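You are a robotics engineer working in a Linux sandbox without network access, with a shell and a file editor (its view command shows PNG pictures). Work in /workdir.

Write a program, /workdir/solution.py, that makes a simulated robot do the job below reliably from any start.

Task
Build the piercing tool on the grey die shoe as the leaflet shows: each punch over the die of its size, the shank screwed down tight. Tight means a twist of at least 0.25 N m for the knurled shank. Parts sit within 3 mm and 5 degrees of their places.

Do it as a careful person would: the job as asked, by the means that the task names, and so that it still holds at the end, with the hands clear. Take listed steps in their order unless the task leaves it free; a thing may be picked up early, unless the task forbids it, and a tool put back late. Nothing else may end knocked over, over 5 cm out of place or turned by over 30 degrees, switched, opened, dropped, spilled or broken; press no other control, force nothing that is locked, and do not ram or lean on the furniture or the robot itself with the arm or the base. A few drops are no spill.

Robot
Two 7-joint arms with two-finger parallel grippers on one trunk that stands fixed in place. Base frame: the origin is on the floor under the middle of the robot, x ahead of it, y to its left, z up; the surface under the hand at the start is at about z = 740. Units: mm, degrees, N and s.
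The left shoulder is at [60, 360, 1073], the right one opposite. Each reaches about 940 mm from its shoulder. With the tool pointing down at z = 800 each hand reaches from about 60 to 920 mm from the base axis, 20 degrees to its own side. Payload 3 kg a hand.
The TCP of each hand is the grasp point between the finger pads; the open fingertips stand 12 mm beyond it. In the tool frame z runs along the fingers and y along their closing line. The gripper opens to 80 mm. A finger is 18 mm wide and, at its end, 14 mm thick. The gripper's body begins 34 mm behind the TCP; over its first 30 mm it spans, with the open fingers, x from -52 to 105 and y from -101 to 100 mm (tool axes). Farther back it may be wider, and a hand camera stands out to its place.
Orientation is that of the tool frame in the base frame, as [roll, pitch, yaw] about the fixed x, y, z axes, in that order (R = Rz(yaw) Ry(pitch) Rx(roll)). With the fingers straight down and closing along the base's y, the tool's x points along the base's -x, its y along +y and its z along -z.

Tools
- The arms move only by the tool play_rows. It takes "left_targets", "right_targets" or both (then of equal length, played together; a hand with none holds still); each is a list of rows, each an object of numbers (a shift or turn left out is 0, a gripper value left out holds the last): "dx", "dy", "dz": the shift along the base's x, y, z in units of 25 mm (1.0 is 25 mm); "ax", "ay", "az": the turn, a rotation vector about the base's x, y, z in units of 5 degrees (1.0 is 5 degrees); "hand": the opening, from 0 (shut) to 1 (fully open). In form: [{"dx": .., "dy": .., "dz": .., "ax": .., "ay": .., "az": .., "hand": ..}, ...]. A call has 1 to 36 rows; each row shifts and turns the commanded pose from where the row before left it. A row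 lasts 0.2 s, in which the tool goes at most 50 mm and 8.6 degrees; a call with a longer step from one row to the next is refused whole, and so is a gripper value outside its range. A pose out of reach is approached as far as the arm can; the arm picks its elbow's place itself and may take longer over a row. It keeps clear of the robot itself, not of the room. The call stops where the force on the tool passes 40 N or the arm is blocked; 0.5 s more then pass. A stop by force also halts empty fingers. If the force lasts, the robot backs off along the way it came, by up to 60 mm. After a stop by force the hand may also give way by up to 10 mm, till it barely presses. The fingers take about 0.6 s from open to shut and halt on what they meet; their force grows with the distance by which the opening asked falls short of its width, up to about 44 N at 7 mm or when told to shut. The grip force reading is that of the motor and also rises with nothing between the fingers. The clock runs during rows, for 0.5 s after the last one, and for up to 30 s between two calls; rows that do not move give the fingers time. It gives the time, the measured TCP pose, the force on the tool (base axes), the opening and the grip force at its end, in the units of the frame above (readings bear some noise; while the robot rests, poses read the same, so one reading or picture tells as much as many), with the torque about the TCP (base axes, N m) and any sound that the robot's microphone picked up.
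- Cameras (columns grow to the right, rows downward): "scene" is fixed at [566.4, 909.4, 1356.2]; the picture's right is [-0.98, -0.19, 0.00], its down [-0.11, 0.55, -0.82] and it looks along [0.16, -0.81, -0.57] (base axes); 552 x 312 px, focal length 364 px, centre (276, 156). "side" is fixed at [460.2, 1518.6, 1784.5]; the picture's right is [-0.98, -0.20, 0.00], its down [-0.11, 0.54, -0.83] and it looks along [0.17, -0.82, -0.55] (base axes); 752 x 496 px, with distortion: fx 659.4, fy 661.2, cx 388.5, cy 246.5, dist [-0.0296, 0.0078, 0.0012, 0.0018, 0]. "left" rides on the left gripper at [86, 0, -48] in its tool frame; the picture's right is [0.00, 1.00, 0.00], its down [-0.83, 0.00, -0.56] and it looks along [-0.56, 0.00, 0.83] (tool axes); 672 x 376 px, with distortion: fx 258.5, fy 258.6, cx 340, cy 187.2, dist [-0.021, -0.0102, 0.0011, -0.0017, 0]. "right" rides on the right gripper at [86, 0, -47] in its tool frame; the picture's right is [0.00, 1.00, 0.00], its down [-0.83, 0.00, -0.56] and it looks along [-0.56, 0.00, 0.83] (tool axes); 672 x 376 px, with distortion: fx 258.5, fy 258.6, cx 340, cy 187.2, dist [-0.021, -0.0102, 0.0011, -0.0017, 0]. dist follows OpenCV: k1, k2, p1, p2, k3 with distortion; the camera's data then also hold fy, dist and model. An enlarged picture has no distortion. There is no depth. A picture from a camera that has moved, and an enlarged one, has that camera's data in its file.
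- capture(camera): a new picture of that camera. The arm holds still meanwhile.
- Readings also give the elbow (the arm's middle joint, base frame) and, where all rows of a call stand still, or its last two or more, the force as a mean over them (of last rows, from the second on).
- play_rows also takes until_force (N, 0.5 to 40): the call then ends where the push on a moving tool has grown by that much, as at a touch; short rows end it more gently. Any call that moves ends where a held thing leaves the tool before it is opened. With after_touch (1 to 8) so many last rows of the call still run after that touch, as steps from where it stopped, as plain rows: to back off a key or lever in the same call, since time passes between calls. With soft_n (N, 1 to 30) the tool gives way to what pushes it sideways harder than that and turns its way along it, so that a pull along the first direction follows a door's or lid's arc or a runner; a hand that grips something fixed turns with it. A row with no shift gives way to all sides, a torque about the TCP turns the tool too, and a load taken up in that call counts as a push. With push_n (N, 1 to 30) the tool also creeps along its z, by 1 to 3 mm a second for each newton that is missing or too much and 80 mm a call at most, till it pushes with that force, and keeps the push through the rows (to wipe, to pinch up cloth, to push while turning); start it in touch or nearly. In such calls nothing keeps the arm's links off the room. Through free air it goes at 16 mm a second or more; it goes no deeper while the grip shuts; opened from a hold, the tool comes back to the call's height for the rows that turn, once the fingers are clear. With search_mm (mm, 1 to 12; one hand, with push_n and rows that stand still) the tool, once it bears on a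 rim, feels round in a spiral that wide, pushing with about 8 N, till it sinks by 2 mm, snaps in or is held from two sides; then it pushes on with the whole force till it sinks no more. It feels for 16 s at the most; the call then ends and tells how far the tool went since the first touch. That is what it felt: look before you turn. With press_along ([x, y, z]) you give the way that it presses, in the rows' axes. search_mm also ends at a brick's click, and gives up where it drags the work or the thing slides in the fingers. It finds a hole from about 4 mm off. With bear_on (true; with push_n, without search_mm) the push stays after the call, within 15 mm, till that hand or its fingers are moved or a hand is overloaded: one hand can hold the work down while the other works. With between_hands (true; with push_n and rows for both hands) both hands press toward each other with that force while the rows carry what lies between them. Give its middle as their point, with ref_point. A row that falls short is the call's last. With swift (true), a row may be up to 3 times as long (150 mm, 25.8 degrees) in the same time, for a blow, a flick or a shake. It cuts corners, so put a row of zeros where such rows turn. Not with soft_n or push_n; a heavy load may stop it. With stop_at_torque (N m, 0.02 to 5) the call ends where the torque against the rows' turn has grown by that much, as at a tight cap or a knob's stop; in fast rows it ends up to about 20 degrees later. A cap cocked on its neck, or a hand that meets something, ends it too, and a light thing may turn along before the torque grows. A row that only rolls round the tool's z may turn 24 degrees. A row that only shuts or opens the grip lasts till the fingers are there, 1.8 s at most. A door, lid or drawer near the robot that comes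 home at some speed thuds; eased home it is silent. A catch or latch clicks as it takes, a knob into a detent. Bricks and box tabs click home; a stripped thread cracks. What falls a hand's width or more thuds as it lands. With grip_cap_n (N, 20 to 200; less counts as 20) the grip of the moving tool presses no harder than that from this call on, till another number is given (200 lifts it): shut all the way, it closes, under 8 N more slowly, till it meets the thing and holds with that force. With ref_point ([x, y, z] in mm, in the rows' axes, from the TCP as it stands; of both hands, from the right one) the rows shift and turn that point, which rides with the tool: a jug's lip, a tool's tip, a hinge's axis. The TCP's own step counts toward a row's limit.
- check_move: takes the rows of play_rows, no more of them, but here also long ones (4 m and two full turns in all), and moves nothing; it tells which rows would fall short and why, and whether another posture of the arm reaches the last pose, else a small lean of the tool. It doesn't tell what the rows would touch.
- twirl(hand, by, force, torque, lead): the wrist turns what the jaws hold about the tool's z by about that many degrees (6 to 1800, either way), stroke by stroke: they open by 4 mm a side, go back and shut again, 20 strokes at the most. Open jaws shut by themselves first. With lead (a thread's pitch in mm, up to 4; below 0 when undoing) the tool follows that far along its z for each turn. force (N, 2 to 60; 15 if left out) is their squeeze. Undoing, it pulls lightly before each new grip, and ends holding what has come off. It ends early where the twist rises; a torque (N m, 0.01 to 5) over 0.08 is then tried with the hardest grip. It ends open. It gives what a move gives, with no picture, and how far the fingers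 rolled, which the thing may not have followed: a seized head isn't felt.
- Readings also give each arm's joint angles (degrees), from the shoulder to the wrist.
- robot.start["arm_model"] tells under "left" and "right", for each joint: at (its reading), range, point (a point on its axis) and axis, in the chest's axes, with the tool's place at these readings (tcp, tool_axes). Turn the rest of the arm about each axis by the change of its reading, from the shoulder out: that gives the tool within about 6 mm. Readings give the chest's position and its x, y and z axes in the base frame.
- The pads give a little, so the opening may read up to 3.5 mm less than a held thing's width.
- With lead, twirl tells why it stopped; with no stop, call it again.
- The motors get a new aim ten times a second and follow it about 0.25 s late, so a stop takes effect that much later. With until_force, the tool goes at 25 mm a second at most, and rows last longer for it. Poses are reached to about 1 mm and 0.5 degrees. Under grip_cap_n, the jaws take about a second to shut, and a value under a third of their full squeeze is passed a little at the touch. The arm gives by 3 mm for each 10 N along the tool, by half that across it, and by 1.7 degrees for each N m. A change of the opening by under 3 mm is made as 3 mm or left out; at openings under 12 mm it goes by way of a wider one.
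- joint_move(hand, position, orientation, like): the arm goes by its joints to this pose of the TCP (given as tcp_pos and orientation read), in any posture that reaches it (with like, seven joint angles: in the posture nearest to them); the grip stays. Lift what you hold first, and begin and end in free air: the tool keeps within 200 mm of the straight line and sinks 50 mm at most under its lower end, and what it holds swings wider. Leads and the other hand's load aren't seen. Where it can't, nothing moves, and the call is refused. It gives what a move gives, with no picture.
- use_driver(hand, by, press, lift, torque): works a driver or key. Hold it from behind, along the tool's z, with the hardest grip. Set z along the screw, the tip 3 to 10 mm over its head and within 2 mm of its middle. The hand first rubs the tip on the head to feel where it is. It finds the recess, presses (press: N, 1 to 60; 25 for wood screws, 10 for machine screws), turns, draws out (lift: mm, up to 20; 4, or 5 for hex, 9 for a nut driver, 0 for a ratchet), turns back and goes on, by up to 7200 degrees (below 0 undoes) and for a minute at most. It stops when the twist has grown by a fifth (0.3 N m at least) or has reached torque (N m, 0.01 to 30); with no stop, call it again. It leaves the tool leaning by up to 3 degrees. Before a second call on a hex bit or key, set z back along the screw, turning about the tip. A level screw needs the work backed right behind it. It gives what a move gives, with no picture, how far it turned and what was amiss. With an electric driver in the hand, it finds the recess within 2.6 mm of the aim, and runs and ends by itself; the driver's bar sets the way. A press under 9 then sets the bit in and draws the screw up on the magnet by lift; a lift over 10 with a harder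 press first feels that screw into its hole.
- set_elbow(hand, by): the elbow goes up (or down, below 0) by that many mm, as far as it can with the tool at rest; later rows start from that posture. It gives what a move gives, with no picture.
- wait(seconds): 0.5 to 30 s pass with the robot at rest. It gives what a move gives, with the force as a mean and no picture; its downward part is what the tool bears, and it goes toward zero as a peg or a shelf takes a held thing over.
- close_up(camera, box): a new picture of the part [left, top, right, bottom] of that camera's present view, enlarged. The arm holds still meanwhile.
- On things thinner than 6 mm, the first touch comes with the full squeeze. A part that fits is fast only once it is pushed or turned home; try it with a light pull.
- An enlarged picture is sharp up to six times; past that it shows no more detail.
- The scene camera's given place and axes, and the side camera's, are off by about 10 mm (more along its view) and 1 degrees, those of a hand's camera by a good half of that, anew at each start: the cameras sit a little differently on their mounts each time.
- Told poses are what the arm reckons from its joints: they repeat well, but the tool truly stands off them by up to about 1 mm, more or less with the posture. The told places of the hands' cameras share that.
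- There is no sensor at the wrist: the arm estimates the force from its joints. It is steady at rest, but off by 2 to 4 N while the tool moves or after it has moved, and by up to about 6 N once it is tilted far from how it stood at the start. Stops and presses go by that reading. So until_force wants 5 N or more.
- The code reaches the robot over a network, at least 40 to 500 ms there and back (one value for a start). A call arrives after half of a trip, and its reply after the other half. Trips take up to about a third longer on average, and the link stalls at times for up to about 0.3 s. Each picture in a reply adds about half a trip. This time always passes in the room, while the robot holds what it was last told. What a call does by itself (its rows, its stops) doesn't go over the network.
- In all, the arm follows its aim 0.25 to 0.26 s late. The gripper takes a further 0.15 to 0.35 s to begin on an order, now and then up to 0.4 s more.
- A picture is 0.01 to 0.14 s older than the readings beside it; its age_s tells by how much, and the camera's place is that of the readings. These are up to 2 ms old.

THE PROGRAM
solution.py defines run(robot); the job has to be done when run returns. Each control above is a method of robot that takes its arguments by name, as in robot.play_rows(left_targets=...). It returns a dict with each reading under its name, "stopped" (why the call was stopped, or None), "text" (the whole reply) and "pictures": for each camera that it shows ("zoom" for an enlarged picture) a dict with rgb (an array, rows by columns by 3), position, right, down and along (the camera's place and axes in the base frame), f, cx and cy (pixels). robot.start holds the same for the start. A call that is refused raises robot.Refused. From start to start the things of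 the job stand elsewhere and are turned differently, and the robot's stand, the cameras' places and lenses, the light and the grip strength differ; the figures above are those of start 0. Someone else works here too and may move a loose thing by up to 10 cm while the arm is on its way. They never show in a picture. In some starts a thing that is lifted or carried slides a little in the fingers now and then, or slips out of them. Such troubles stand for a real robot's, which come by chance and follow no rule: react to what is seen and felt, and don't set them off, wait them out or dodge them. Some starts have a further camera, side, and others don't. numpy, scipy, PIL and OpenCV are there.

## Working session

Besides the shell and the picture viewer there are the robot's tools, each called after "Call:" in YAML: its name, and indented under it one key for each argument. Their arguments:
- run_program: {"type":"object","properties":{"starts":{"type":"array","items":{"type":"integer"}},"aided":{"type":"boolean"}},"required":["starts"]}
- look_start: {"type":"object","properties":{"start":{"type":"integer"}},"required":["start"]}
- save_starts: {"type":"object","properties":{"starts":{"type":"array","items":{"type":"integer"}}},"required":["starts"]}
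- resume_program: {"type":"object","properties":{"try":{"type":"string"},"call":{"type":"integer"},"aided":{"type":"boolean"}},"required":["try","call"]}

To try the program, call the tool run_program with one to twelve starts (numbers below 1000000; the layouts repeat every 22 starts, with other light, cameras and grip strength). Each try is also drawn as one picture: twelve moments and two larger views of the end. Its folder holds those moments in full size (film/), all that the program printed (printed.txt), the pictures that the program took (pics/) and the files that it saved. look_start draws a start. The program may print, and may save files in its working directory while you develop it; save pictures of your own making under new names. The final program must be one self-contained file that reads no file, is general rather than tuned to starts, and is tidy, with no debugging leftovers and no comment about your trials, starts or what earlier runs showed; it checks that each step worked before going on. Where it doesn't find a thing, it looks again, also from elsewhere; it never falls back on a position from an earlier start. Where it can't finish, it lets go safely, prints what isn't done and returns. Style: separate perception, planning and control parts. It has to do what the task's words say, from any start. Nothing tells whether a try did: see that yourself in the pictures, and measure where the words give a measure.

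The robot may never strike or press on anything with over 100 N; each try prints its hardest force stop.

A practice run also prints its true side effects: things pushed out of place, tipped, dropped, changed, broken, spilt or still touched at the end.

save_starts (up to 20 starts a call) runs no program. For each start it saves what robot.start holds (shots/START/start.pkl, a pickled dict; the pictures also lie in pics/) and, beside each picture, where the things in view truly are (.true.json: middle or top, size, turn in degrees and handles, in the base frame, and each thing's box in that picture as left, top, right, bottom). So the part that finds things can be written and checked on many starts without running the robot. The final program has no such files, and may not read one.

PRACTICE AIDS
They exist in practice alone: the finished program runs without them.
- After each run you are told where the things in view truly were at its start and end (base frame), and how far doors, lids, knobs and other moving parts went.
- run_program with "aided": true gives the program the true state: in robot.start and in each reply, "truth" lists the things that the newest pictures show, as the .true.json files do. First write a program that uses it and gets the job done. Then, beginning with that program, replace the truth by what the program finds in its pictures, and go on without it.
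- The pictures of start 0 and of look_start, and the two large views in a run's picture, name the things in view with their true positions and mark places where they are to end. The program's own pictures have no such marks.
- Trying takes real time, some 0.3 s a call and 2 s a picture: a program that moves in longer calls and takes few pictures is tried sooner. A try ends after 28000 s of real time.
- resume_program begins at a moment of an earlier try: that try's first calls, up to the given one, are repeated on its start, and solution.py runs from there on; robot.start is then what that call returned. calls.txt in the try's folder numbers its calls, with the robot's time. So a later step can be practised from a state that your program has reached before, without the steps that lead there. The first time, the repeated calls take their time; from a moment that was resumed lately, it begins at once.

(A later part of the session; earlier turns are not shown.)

View /workdir/v/scenes0.png

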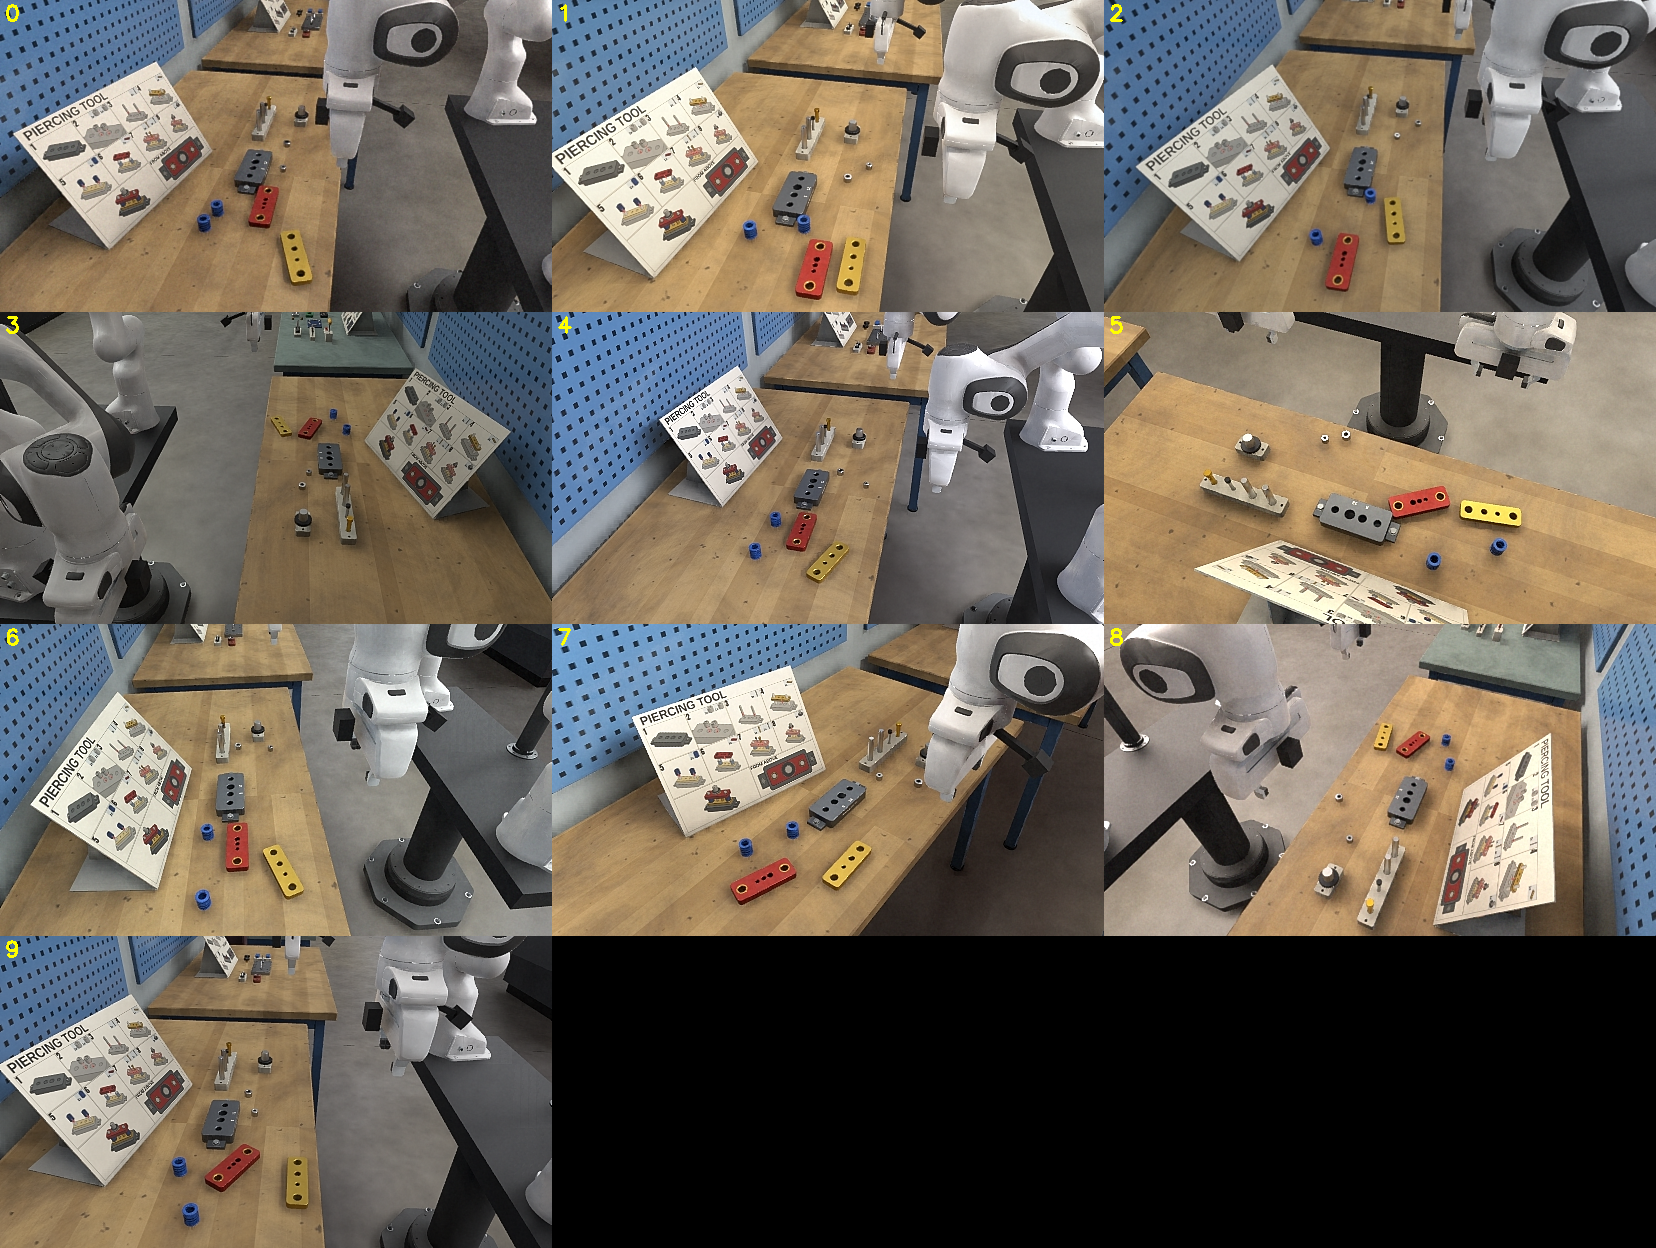

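View /workdir/v/scenes1.png

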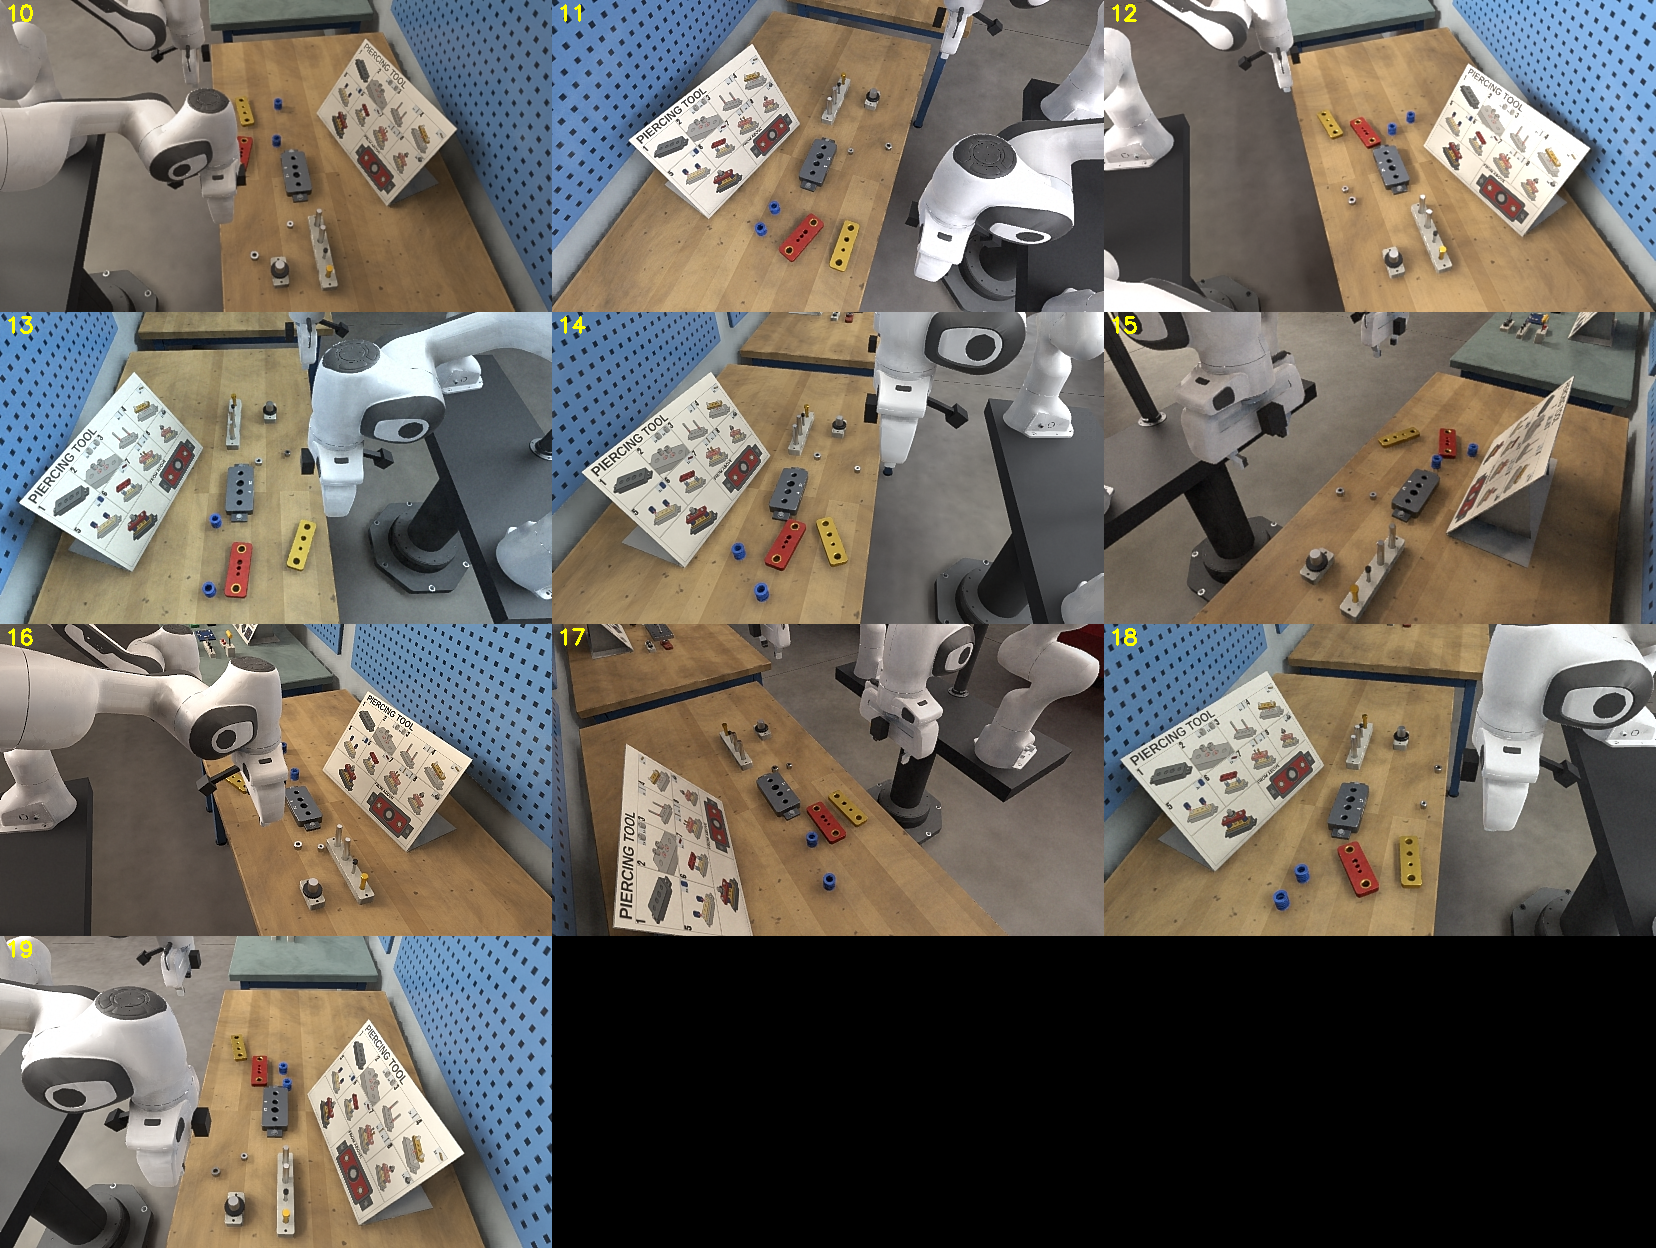

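```bash
cd /workdir; mkdir -p dev; cat > dev/base.py <<'EOF'
import numpy as np, cv2, pickle
from scipy.spatial.transform import Rotation as Rot

def rot_of(o): return Rot.from_euler('xyz', o, degrees=True)
def down(yaw=0., pitch=0.):
    return Rot.from_euler('z', yaw, degrees=True)*Rot.from_euler('y', pitch, degrees=True)*Rot.from_euler('xyz',[180,0,180],degrees=True)
class A:
    def __init__(s, robot, side):
        s.r=robot; s.side=side; s.last=robot.start
    def pos(s): return np.array(s.last[s.side+'_tcp_pos'])
    def rot(s): return rot_of(s.last[s.side+'_orientation'])
    def go(s, p, R=None, hand=None, step=40, **kw):
        d=np.array(p,float)-s.pos()
        rv=np.zeros(3) if R is None else (R*s.rot().inv()).as_rotvec(degrees=True)
        n=int(max(1,np.ceil(np.linalg.norm(d)/step),np.ceil(np.linalg.norm(rv)/8)))
        row=dict(dx=d[0]/25/n,dy=d[1]/25/n,dz=d[2]/25/n,ax=rv[0]/5/n,ay=rv[1]/5/n,az=rv[2]/5/n)
        row={k:float(v) for k,v in row.items()}
        if hand is not None: row['hand']=hand/80
        s.last=s.r.play_rows(**{s.side+'_targets':[row]*n},**kw)
        return s.last
EOF
cat dev/base.py > solution.py; cat >> solution.py <<'EOF'
def run(robot):
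    L=A(robot,'left'); R=A(robot,'right')
    r=L.go([720,130,1000],down(0,-15)); print(r['text']); print(list(r['pictures']))
    r=robot.capture(camera='left'); print(r['text'])
    for b in ([200,100,480,257],[100,60,340,195],[340,60,580,195],[100,170,340,305],[340,170,580,305]):
        r=robot.close_up(camera='left',box=b); print(r['text']); z=r['pictures']['zoom']; print({k:(v if k!='rgb' else v.shape) for k,v in z.items()})
    r=L.go([800,130,900],down(0,0)); print(r['text'])
    r=robot.capture(camera='left')
    r=robot.close_up(camera='left',box=[200,100,480,257])
EOF
```

```text
(no output)
```

Call:
run_program:
  starts: [0]
  aided: true

```text
start 0: the program ran to its end; ended at 7 s after 10 calls; force stops 0; side effects: none; picture: runs/002_start0/film.png
truly, at the start (base frame, mm): stripper plate middle [631.0, 409.0, 747.0], turned -70.0 degrees; top plate middle [730.0, 269.0, 748.0], turned -89.0 degrees; guide pillar middle [820.0, -60.0, 790.0], turned -90.0 degrees; small die button middle [712.0, 110.0, 748.0], turned -68.0 degrees; blue die spring middle [838.0, 308.0, 756.0], turned -67.0 degrees; small punch middle [820.0, -160.0, 777.0], turned -90.0 degrees; guide pillar middle [820.0, -110.0, 790.0], turned -90.0 degrees; large die button middle [723.0, -19.0, 748.0], turned -93.0 degrees; blue die spring middle [853.0, 361.0, 756.0], turned -76.0 degrees; large punch middle [820.0, -210.0, 777.0], turned -90.0 degrees; knurled shank middle [700.0, -180.0, 772.0], turned -90.0 degrees
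truly, at the end (base frame, mm): stripper plate middle [631.0, 409.0, 747.0], turned -70.0 degrees; top plate middle [730.0, 269.0, 748.0], turned -89.0 degrees; guide pillar middle [820.0, -60.0, 790.0], turned -90.0 degrees; small die button middle [712.0, 110.0, 748.0], turned -68.0 degrees; blue die spring middle [838.0, 308.0, 756.0], turned -67.0 degrees; small punch middle [820.0, -160.0, 777.0], turned -90.0 degrees; guide pillar middle [820.0, -110.0, 790.0], turned -90.0 degrees; large die button middle [723.0, -19.0, 748.0], turned -93.0 degrees; blue die spring middle [853.0, 361.0, 756.0], turned -76.0 degrees; large punch middle [820.0, -210.0, 777.0], turned -90.0 degrees; knurled shank middle [700.0, -180.0, 772.0], turned -90.0 degrees; leaflet middle [1082.0, 238.0, 873.0], turned -103.0 degrees
5.4, 5.1, 115.6, -0.6, 59.0, 25.9]
right_elbow: [161.8, -314.0, 1380.0]
left joints allow a turn about the tool's z of: [260.0, -100.0]
chest position: [-0.3, 0.3, 1072.9]
chest axes: [[1.0, -0.0001, 0.0002], [0.0001, 1.0, -0.0002], [-0.0002, 0.0002, 1.0]]
[]
taken
2.37 times; it has an f, cx and cy of its own
{'position': array([ 625.4,  130. , 1022.6]), 'right': array([-0.0038,  1.    , -0.0056]), 'down': array([0.653 , 0.0067, 0.7573]), 'along': array([ 0.7573, -0.0008, -0.653 ]), 'f': 613.5, 'cx': 334.8, 'cy': 210.2, 'age_s': 0.045, 'rgb': (378, 672, 3)}
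2.69 times; it has an f, cx and cy of its own
{'position': array([ 625.4,  130.2, 1022.6]), 'right': array([-0.0032,  1.    , -0.0053]), 'down': array([0.6533, 0.006 , 0.7571]), 'along': array([ 0.7571, -0.001 , -0.6533]), 'f': 696.2, 'cx': 670.7, 'cy': 356.5, 'age_s': 0.027, 'rgb': (378, 672, 3)}
2.67 times; it has an f, cx and cy of its own
{'position': array([ 625.4,  130.3, 1022.7]), 'right': array([-0.0034,  1.    , -0.0054]), 'down': array([0.6533, 0.0062, 0.7571]), 'along': array([ 0.7571, -0.0009, -0.6533]), 'f': 689.8, 'cx': -0.1, 'cy': 356.5, 'age_s': 0.033, 'rgb': (378, 672, 3)}
2.71 times; it has an f, cx and cy of its own
{'position': array([ 625.4,  130.4, 1022.7]), 'right': array([-0.0034,  1.    , -0.0054]), 'down': array([0.6533, 0.0063, 0.7571]), 'along': array([ 0.7571, -0.0009, -0.6533]), 'f': 700.8, 'cx': 671.4, 'cy': 48.4, 'age_s': 0.05, 'rgb': (378, 672, 3)}
2.68 times; it has an f, cx and cy of its own
{'position': array([ 625.4,  130.4, 1022.8]), 'right': array([-0.0034,  1.    , -0.0053]), 'down': array([0.6533, 0.0062, 0.7571]), 'along': array([ 0.7571, -0.0009, -0.6533]), 'f': 692.9, 'cx': -0.1, 'cy': 48.7, 'age_s': 0.032, 'rgb': (378, 672, 3)}
time: 5.9
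left_tcp_pos: [799.8, 130.7, 900.5]
left_orientation: [180.0, 0.0, 179.9]
left_ft_force: [0.4, -0.3, 0.2]
left_moment: [-0.24, 0.01, -0.09]
left_grip_width: 80.0
left_grip_force: 0.0
left_joint angles: [12.8, 53.9, 7.5, 61.2, -6.7, 65.3, 19.9]
left_elbow: [353.9, 282.9, 1193.0]
right_tcp_pos: [576.2, -114.7, 1046.0]
right_orientation: [180.0, 0.0, -180.0]
right_ft_force: [0.1, -0.2, -0.3]
right_moment: [-0.06, -0.05, 0.13]
right_grip_width: 80.0
right_grip_force: 0.1
right_joint angles: [20.5, 5.4, 5.1, 115.6, -0.6, 59.0, 25.9]
right_elbow: [161.8, -314.0, 1380.0]
left joints allow a turn about the tool's z of: [240.0, -110.0]
chest position: [0.0, 0.1, 1072.9]
chest axes: [[1.0, 0.0, 0.0], [0.0, 1.0, 0.0], [0.0, 0.0, 1.0]]
```

```bash
cd /workdir; ls -R runs/002_start0; cat runs/002_start0/calls.txt; head -30 runs/002_start0/printed.txt
```

```text
runs/002_start0:
calls.txt
film
film.png
pics
printed.txt
solution.py

runs/002_start0/film:
00_0s.png
01_0s.png
02_0s.png
03_6s.png
04_6s.png
05_6s.png
06_6s.png
07_6s.png
08_6s.png
09_7s.png
10_7s.png
11_7s.png

runs/002_start0/pics:
000_left.json
000_left.png
000_right.json
000_right.png
000_scene.json
000_scene.png
000_side.json
000_side.png
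002_left.json
002_left.png
003_zoom.json
003_zoom.png
004_zoom.json
004_zoom.png
005_zoom.json
005_zoom.png
006_zoom.json
006_zoom.png
007_zoom.json
007_zoom.png
010_left.json
010_left.png
011_zoom.json
011_zoom.png
1 2.2 s play_rows
2 2.4 s capture
3 2.6 s close_up
4 2.9 s close_up
5 3.1 s close_up
6 3.4 s close_up
7 3.6 s close_up
8 5.9 s play_rows
9 6.1 s capture
10 6.4 s close_up
time: 2.2
left_tcp_pos: [720.5, 130.8, 999.9]
left_orientation: [-179.9, 14.9, -179.7]
left_ft_force: [0.4, 0.6, 0.3]
left_moment: [-0.29, 0.01, -0.03]
left_grip_width: 80.0
left_grip_force: 0.0
left_joint angles: [14.0, 23.6, 6.6, 101.2, -11.4, 41.8, 27.6]
left_elbow: [253.0, 301.8, 1330.0]
right_tcp_pos: [576.0, -114.4, 1046.1]
right_orientation: [180.0, 0.0, -180.0]
right_ft_force: [0.3, 0.8, -1.2]
right_moment: [0.06, -0.01, 0.0]
right_grip_width: 80.0
right_grip_force: 0.0
right_joint angles: [20.5, 5.4, 5.1, 115.6, -0.6, 59.0, 25.9]
right_elbow: [161.8, -314.0, 1380.0]
left joints allow a turn about the tool's z of: [260.0, -100.0]
chest position: [-0.3, 0.3, 1072.9]
chest axes: [[1.0, -0.0001, 0.0002], [0.0001, 1.0, -0.0002], [-0.0002, 0.0002, 1.0]]
[]
taken
2.37 times; it has an f, cx and cy of its own
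{'position': array([ 625.4,  130. , 1022.6]), 'right': array([-0.0038,  1.    , -0.0056]), 'down': array([0.653 , 0.0067, 0.7573]), 'along': array([ 0.7573, -0.0008, -0.653 ]), 'f': 613.5, 'cx': 334.8, 'cy': 210.2, 'age_s': 0.045, 'rgb': (378, 672, 3)}
2.69 times; it has an f, cx and cy of its own
{'position': array([ 625.4,  130.2, 1022.6]), 'right': array([-0.0032,  1.    , -0.0053]), 'down': array([0.6533, 0.006 , 0.7571]), 'along': array([ 0.7571, -0.001 , -0.6533]), 'f': 696.2, 'cx': 670.7, 'cy': 356.5, 'age_s': 0.027, 'rgb': (378, 672, 3)}
2.67 times; it has an f, cx and cy of its own
{'position': array([ 625.4,  130.3, 1022.7]), 'right': array([-0.0034,  1.    , -0.0054]), 'down': array([0.6533, 0.0062, 0.7571]), 'along': array([ 0.7571, -0.0009, -0.6533]), 'f': 689.8, 'cx': -0.1, 'cy': 356.5, 'age_s': 0.033, 'rgb': (378, 672, 3)}
2.71 times; it has an f, cx and cy of its own
{'position': array([ 625.4,  130.4, 1022.7]), 'right': array([-0.0034,  1.    , -0.0054]), 'down': array([0.6533, 0.0063, 0.7571]), 'along': array([ 0.7571, -0.0009, -0.6533]), 'f': 700.8, 'cx': 671.4, 'cy': 48.4, 'age_s': 0.05, 'rgb': (378, 672, 3)}
```

View /workdir/runs/002_start0/pics/002_left.png

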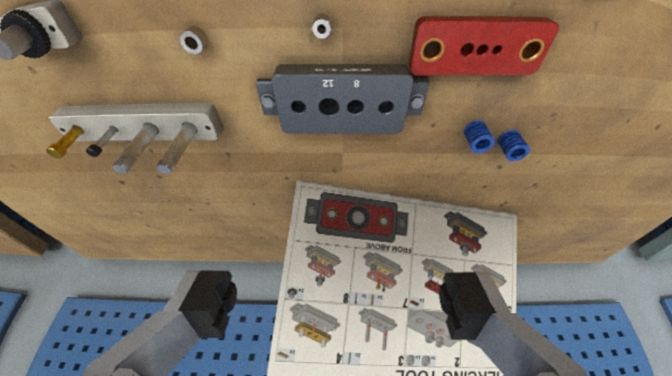

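View /workdir/runs/002_start0/pics/010_left.png

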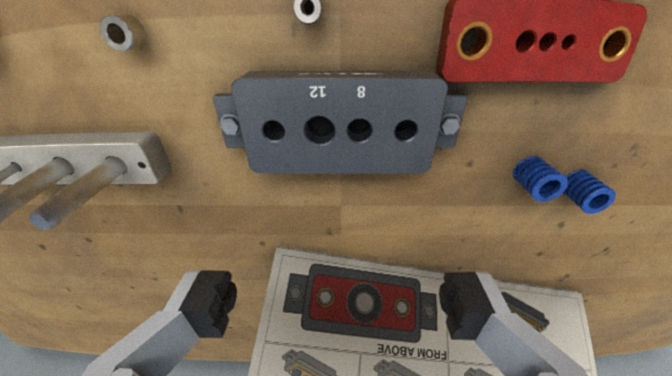

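View /workdir/runs/002_start0/pics/011_zoom.png

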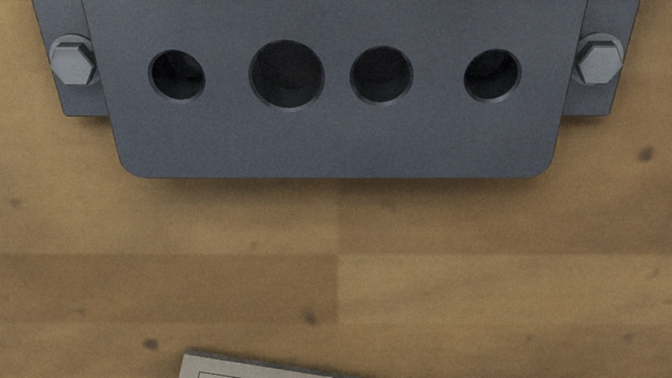

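View /workdir/runs/002_start0/film.png

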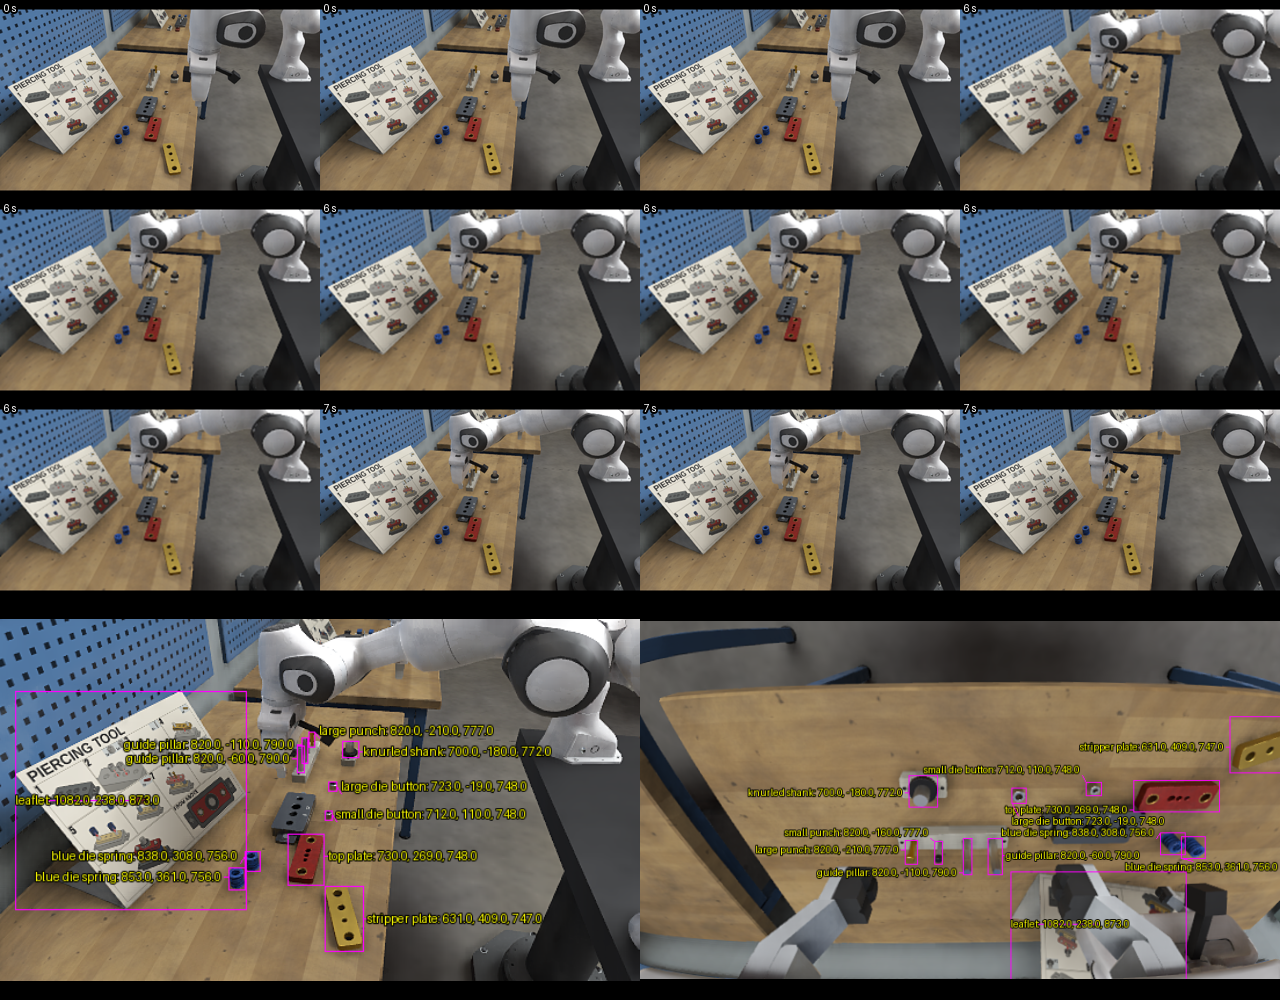

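```bash
cd /workdir; cat dev/base.py > solution.py; cat >> solution.py <<'EOF'
def proj(c,p):
    d=np.array(p)-c['position']; z=d@c['along']
    return c['cx']+c['f']*(d@c['right'])/z, c['cy']+c['f']*(d@c['down'])/z
def run(robot):
    L=A(robot,'left'); R=A(robot,'right')
    r=L.go([870,215,1130],down(-10,-30)); print(r['text'])
    c=robot.capture(camera='left')['pictures']['left']
    u,v=proj(c,[1082,238,873]); print(u,v)
    for du in (-80,0,80):
      for dv in (-70,-20,30,80):
        robot.close_up(camera='left',box=[u+du-56,v+dv-32,u+du+56,v+dv+32])
    robot.close_up(camera='left',box=[u-170,v-100,u+170,v+100])
EOF
```

```text
(no output)
```

Call:
run_program:
  starts: [0]

```text
start 0: the program ran to its end; ended at 6 s after 15 calls; force stops 0; side effects: none; picture: runs/003_start0/film.png
truly, at the start (base frame, mm): stripper plate middle [631.0, 409.0, 747.0], turned -70.0 degrees; top plate middle [730.0, 269.0, 748.0], turned -89.0 degrees; guide pillar middle [820.0, -60.0, 790.0], turned -90.0 degrees; small die button middle [712.0, 110.0, 748.0], turned -68.0 degrees; blue die spring middle [838.0, 308.0, 756.0], turned -67.0 degrees; small punch middle [820.0, -160.0, 777.0], turned -90.0 degrees; guide pillar middle [820.0, -110.0, 790.0], turned -90.0 degrees; large die button middle [723.0, -19.0, 748.0], turned -93.0 degrees; blue die spring middle [853.0, 361.0, 756.0], turned -76.0 degrees; large punch middle [820.0, -210.0, 777.0], turned -90.0 degrees; knurled shank middle [700.0, -180.0, 772.0], turned -90.0 degrees
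truly, at the end (base frame, mm): stripper plate middle [631.0, 409.0, 747.0], turned -70.0 degrees; top plate middle [730.0, 269.0, 748.0], turned -89.0 degrees; guide pillar middle [820.0, -60.0, 790.0], turned -90.0 degrees; small die button middle [712.0, 110.0, 748.0], turned -68.0 degrees; blue die spring middle [838.0, 308.0, 756.0], turned -67.0 degrees; small punch middle [820.0, -160.0, 777.0], turned -90.0 degrees; guide pillar middle [820.0, -110.0, 790.0], turned -90.0 degrees; large die button middle [723.0, -19.0, 748.0], turned -93.0 degrees; blue die spring middle [853.0, 361.0, 756.0], turned -76.0 degrees; large punch middle [820.0, -210.0, 777.0], turned -90.0 degrees; knurled shank middle [700.0, -180.0, 772.0], turned -90.0 degrees; leaflet middle [1082.0, 238.0, 873.0], turned -103.0 degrees
time: 2.6
left_tcp_pos: [870.1, 215.3, 1130.5]
left_orientation: [-180.0, 29.7, 170.3]
left_ft_force: [-0.2, 0.6, -0.4]
left_moment: [-0.36, -0.03, -0.15]
left_grip_width: 80.0
left_grip_force: 0.0
left_joint angles: [7.1, 35.8, 4.4, 68.5, -3.8, 46.1, 2.2]
left_elbow: [309.0, 322.8, 1281.0]
right_tcp_pos: [575.9, -114.8, 1046.1]
right_orientation: [180.0, 0.0, -180.0]
right_ft_force: [1.0, -0.4, -0.5]
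right_moment: [0.18, 0.22, 0.0]
right_grip_width: 80.0
right_grip_force: 0.1
right_joint angles: [20.4, 5.4, 5.1, 115.7, -0.6, 59.0, 25.8]
right_elbow: [161.8, -314.0, 1380.0]
left joints allow a turn about the tool's z of: [230.0, -130.0]
chest position: [-0.3, 0.1, 1072.9]
chest axes: [[1.0, 0.0, 0.0001], [0.0, 1.0, 0.0], [-0.0001, 0.0, 1.0]]
379.67441188618307 122.71793475965161
```

```bash
cd /workdir; ls runs/003_start0/pics; python3 -c "
import cv2,numpy as np,glob,json
fs=sorted(glob.glob('runs/003_start0/pics/*zoom.png'))
# stitch by camera data
F=1400.
out=np.zeros((1400,1700,3),np.uint8)
c0=json.load(open(fs[-1][:-3]+'json'))
for f in fs[:-1]:
    c=json.load(open(f[:-3]+'json')); im=cv2.imread(f); s=F/c['f']
    M=np.float32([[s,0,-s*c['cx']+640],[0,s,-s*c['cy']+1000]])
    w=cv2.warpAffine(im,M,(1700,1400),flags=cv2.INTER_CUBIC); m=cv2.warpAffine(np.ones(im.shape[:2],np.uint8),M,(1700,1400))
    m=cv2.erode(m,np.ones((5,5)))
    out[m>0]=w[m>0]
cv2.imwrite('v/leaflet.png',cv2.rotate(out,cv2.ROTATE_180))
"
```

```text
000_left.json
000_left.png
000_right.json
000_right.png
000_scene.json
000_scene.png
000_side.json
000_side.png
002_left.json
002_left.png
003_zoom.json
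003_zoom.png
004_zoom.json
004_zoom.png
005_zoom.json
005_zoom.png
006_zoom.json
006_zoom.png
007_zoom.json
007_zoom.png
008_zoom.json
008_zoom.png
009_zoom.json
009_zoom.png
010_zoom.json
010_zoom.png
011_zoom.json
011_zoom.png
013_zoom.json
013_zoom.png
014_zoom.json
014_zoom.png
015_zoom.json
015_zoom.png
016_zoom.json
016_zoom.png
```

View /workdir/v/leaflet.png

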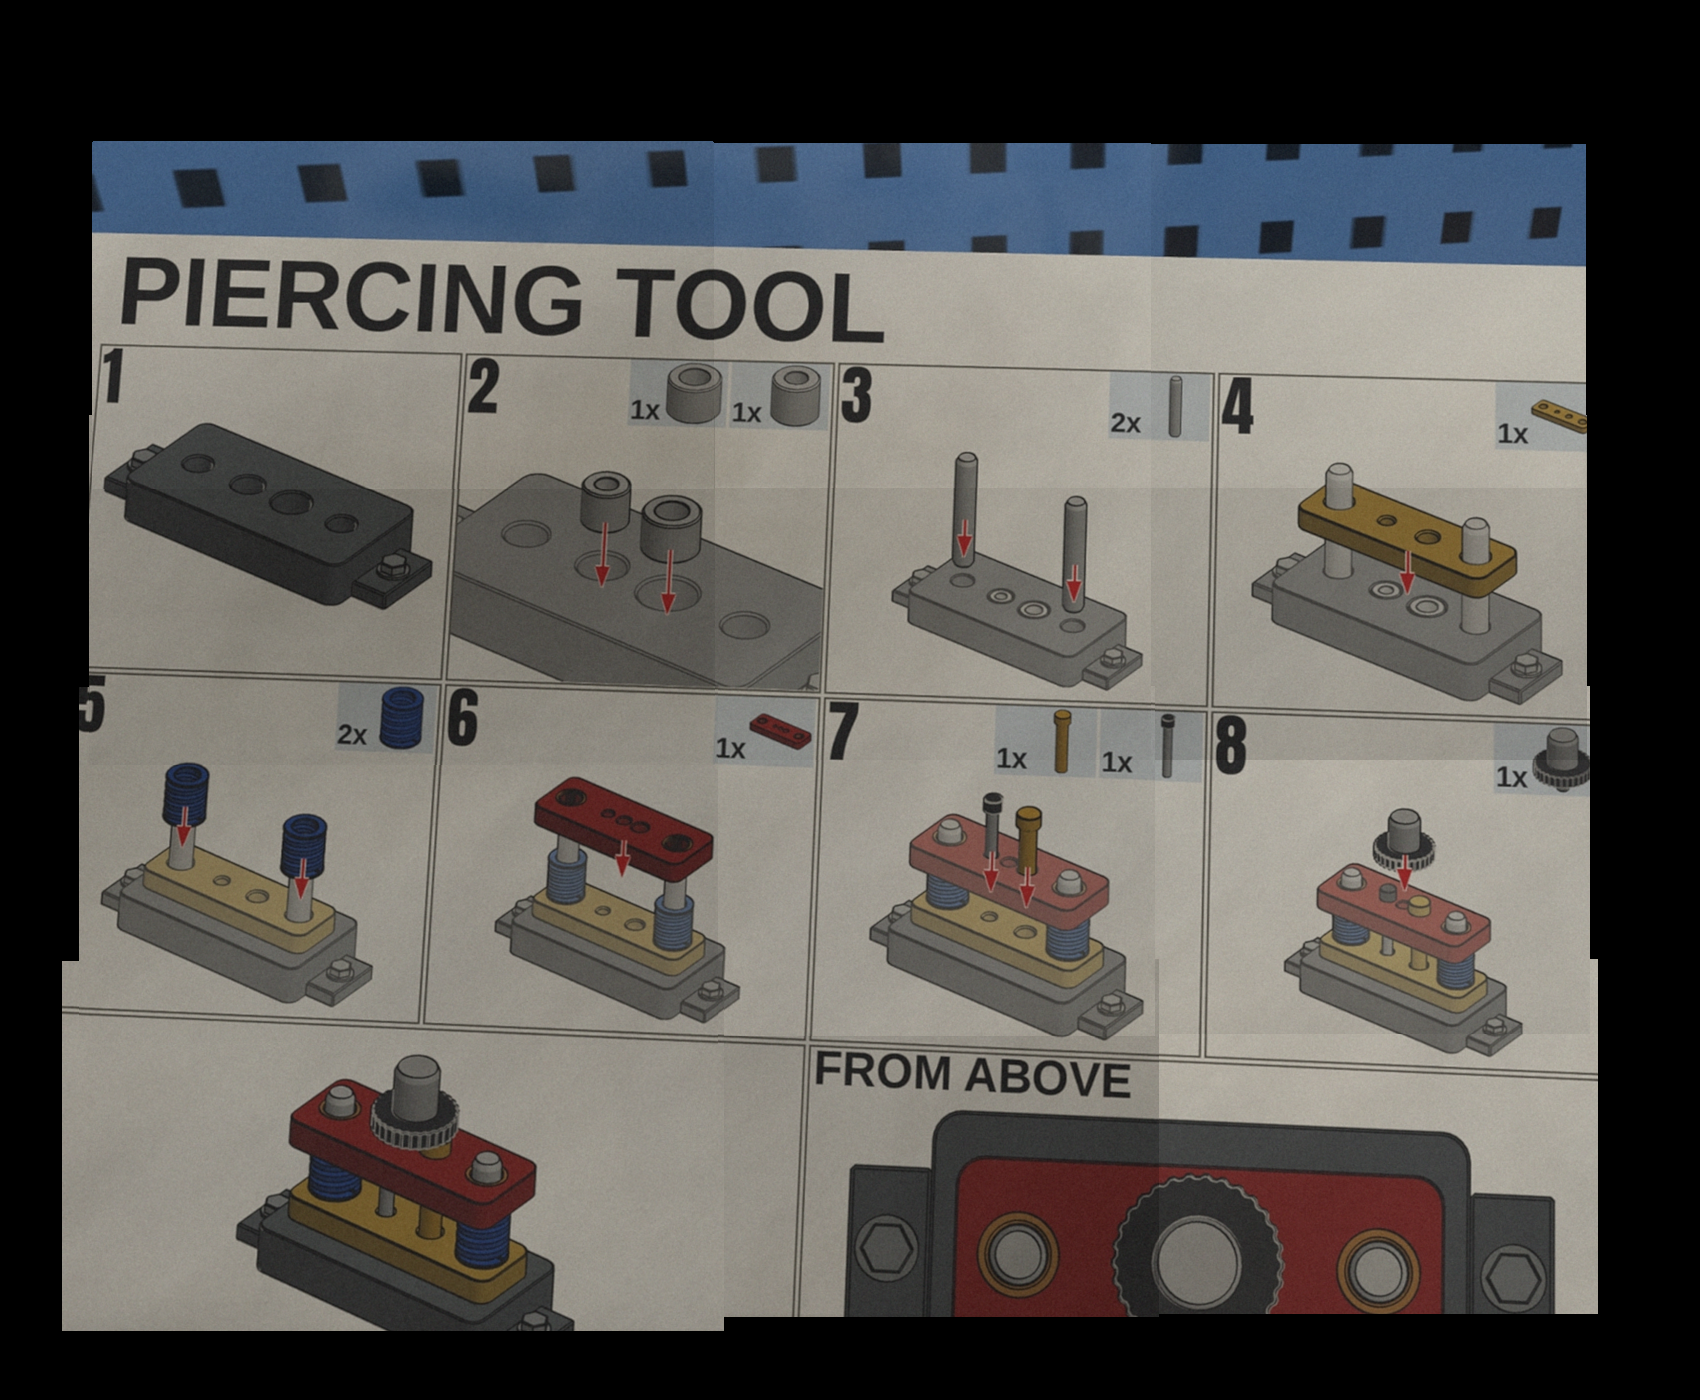

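```bash
cd /workdir
cat > dev/topview.py <<'EOF'
import pickle,cv2,numpy as np
def project(c,P):
    d=P-c['position']; z=d@c['along']; x=(d@c['right'])/z; y=(d@c['down'])/z
    if 'dist' in c:
        k1,k2,p1,p2,k3=c['dist']; r2=x*x+y*y; g=1+k1*r2+k2*r2*r2+k3*r2**3
        x,y=x*g+2*p1*x*y+p2*(r2+2*x*x), y*g+p1*(r2+2*y*y)+2*p2*x*y
    return c['cx']+c['f']*x, c['cy']+c.get('fy',c['f'])*y
ims=[]
for s in range(20):
    d=pickle.load(open(f'shots/{s}/start.pkl','rb'))
    c=d['pictures']['left']
    X,Y=np.meshgrid(np.arange(1050,550,-1.5),np.arange(500,-120,-1.5),indexing='ij')
    u,v=project(c,np.dstack([X,Y,X*0+768]))
    im=cv2.remap(c['rgb'][...,::-1].copy(),u.astype('f4'),v.astype('f4'),cv2.INTER_CUBIC)
    cv2.line(im,(0,int((1050-780)/1.5)),(500,int((1050-780)/1.5)),(0,255,0),1)
    cv2.line(im,(int((500-130)/1.5),0),(int((500-130)/1.5),500),(0,255,0),1)
    cv2.putText(im,str(s),(5,20),0,0.7,(0,255,255),2); ims.append(im)
cv2.imwrite('v/tops.png',np.vstack([np.hstack(ims[i:i+4]) for i in range(0,20,4)]))
EOF
python3 dev/topview.py
```

```text
(no output)
```

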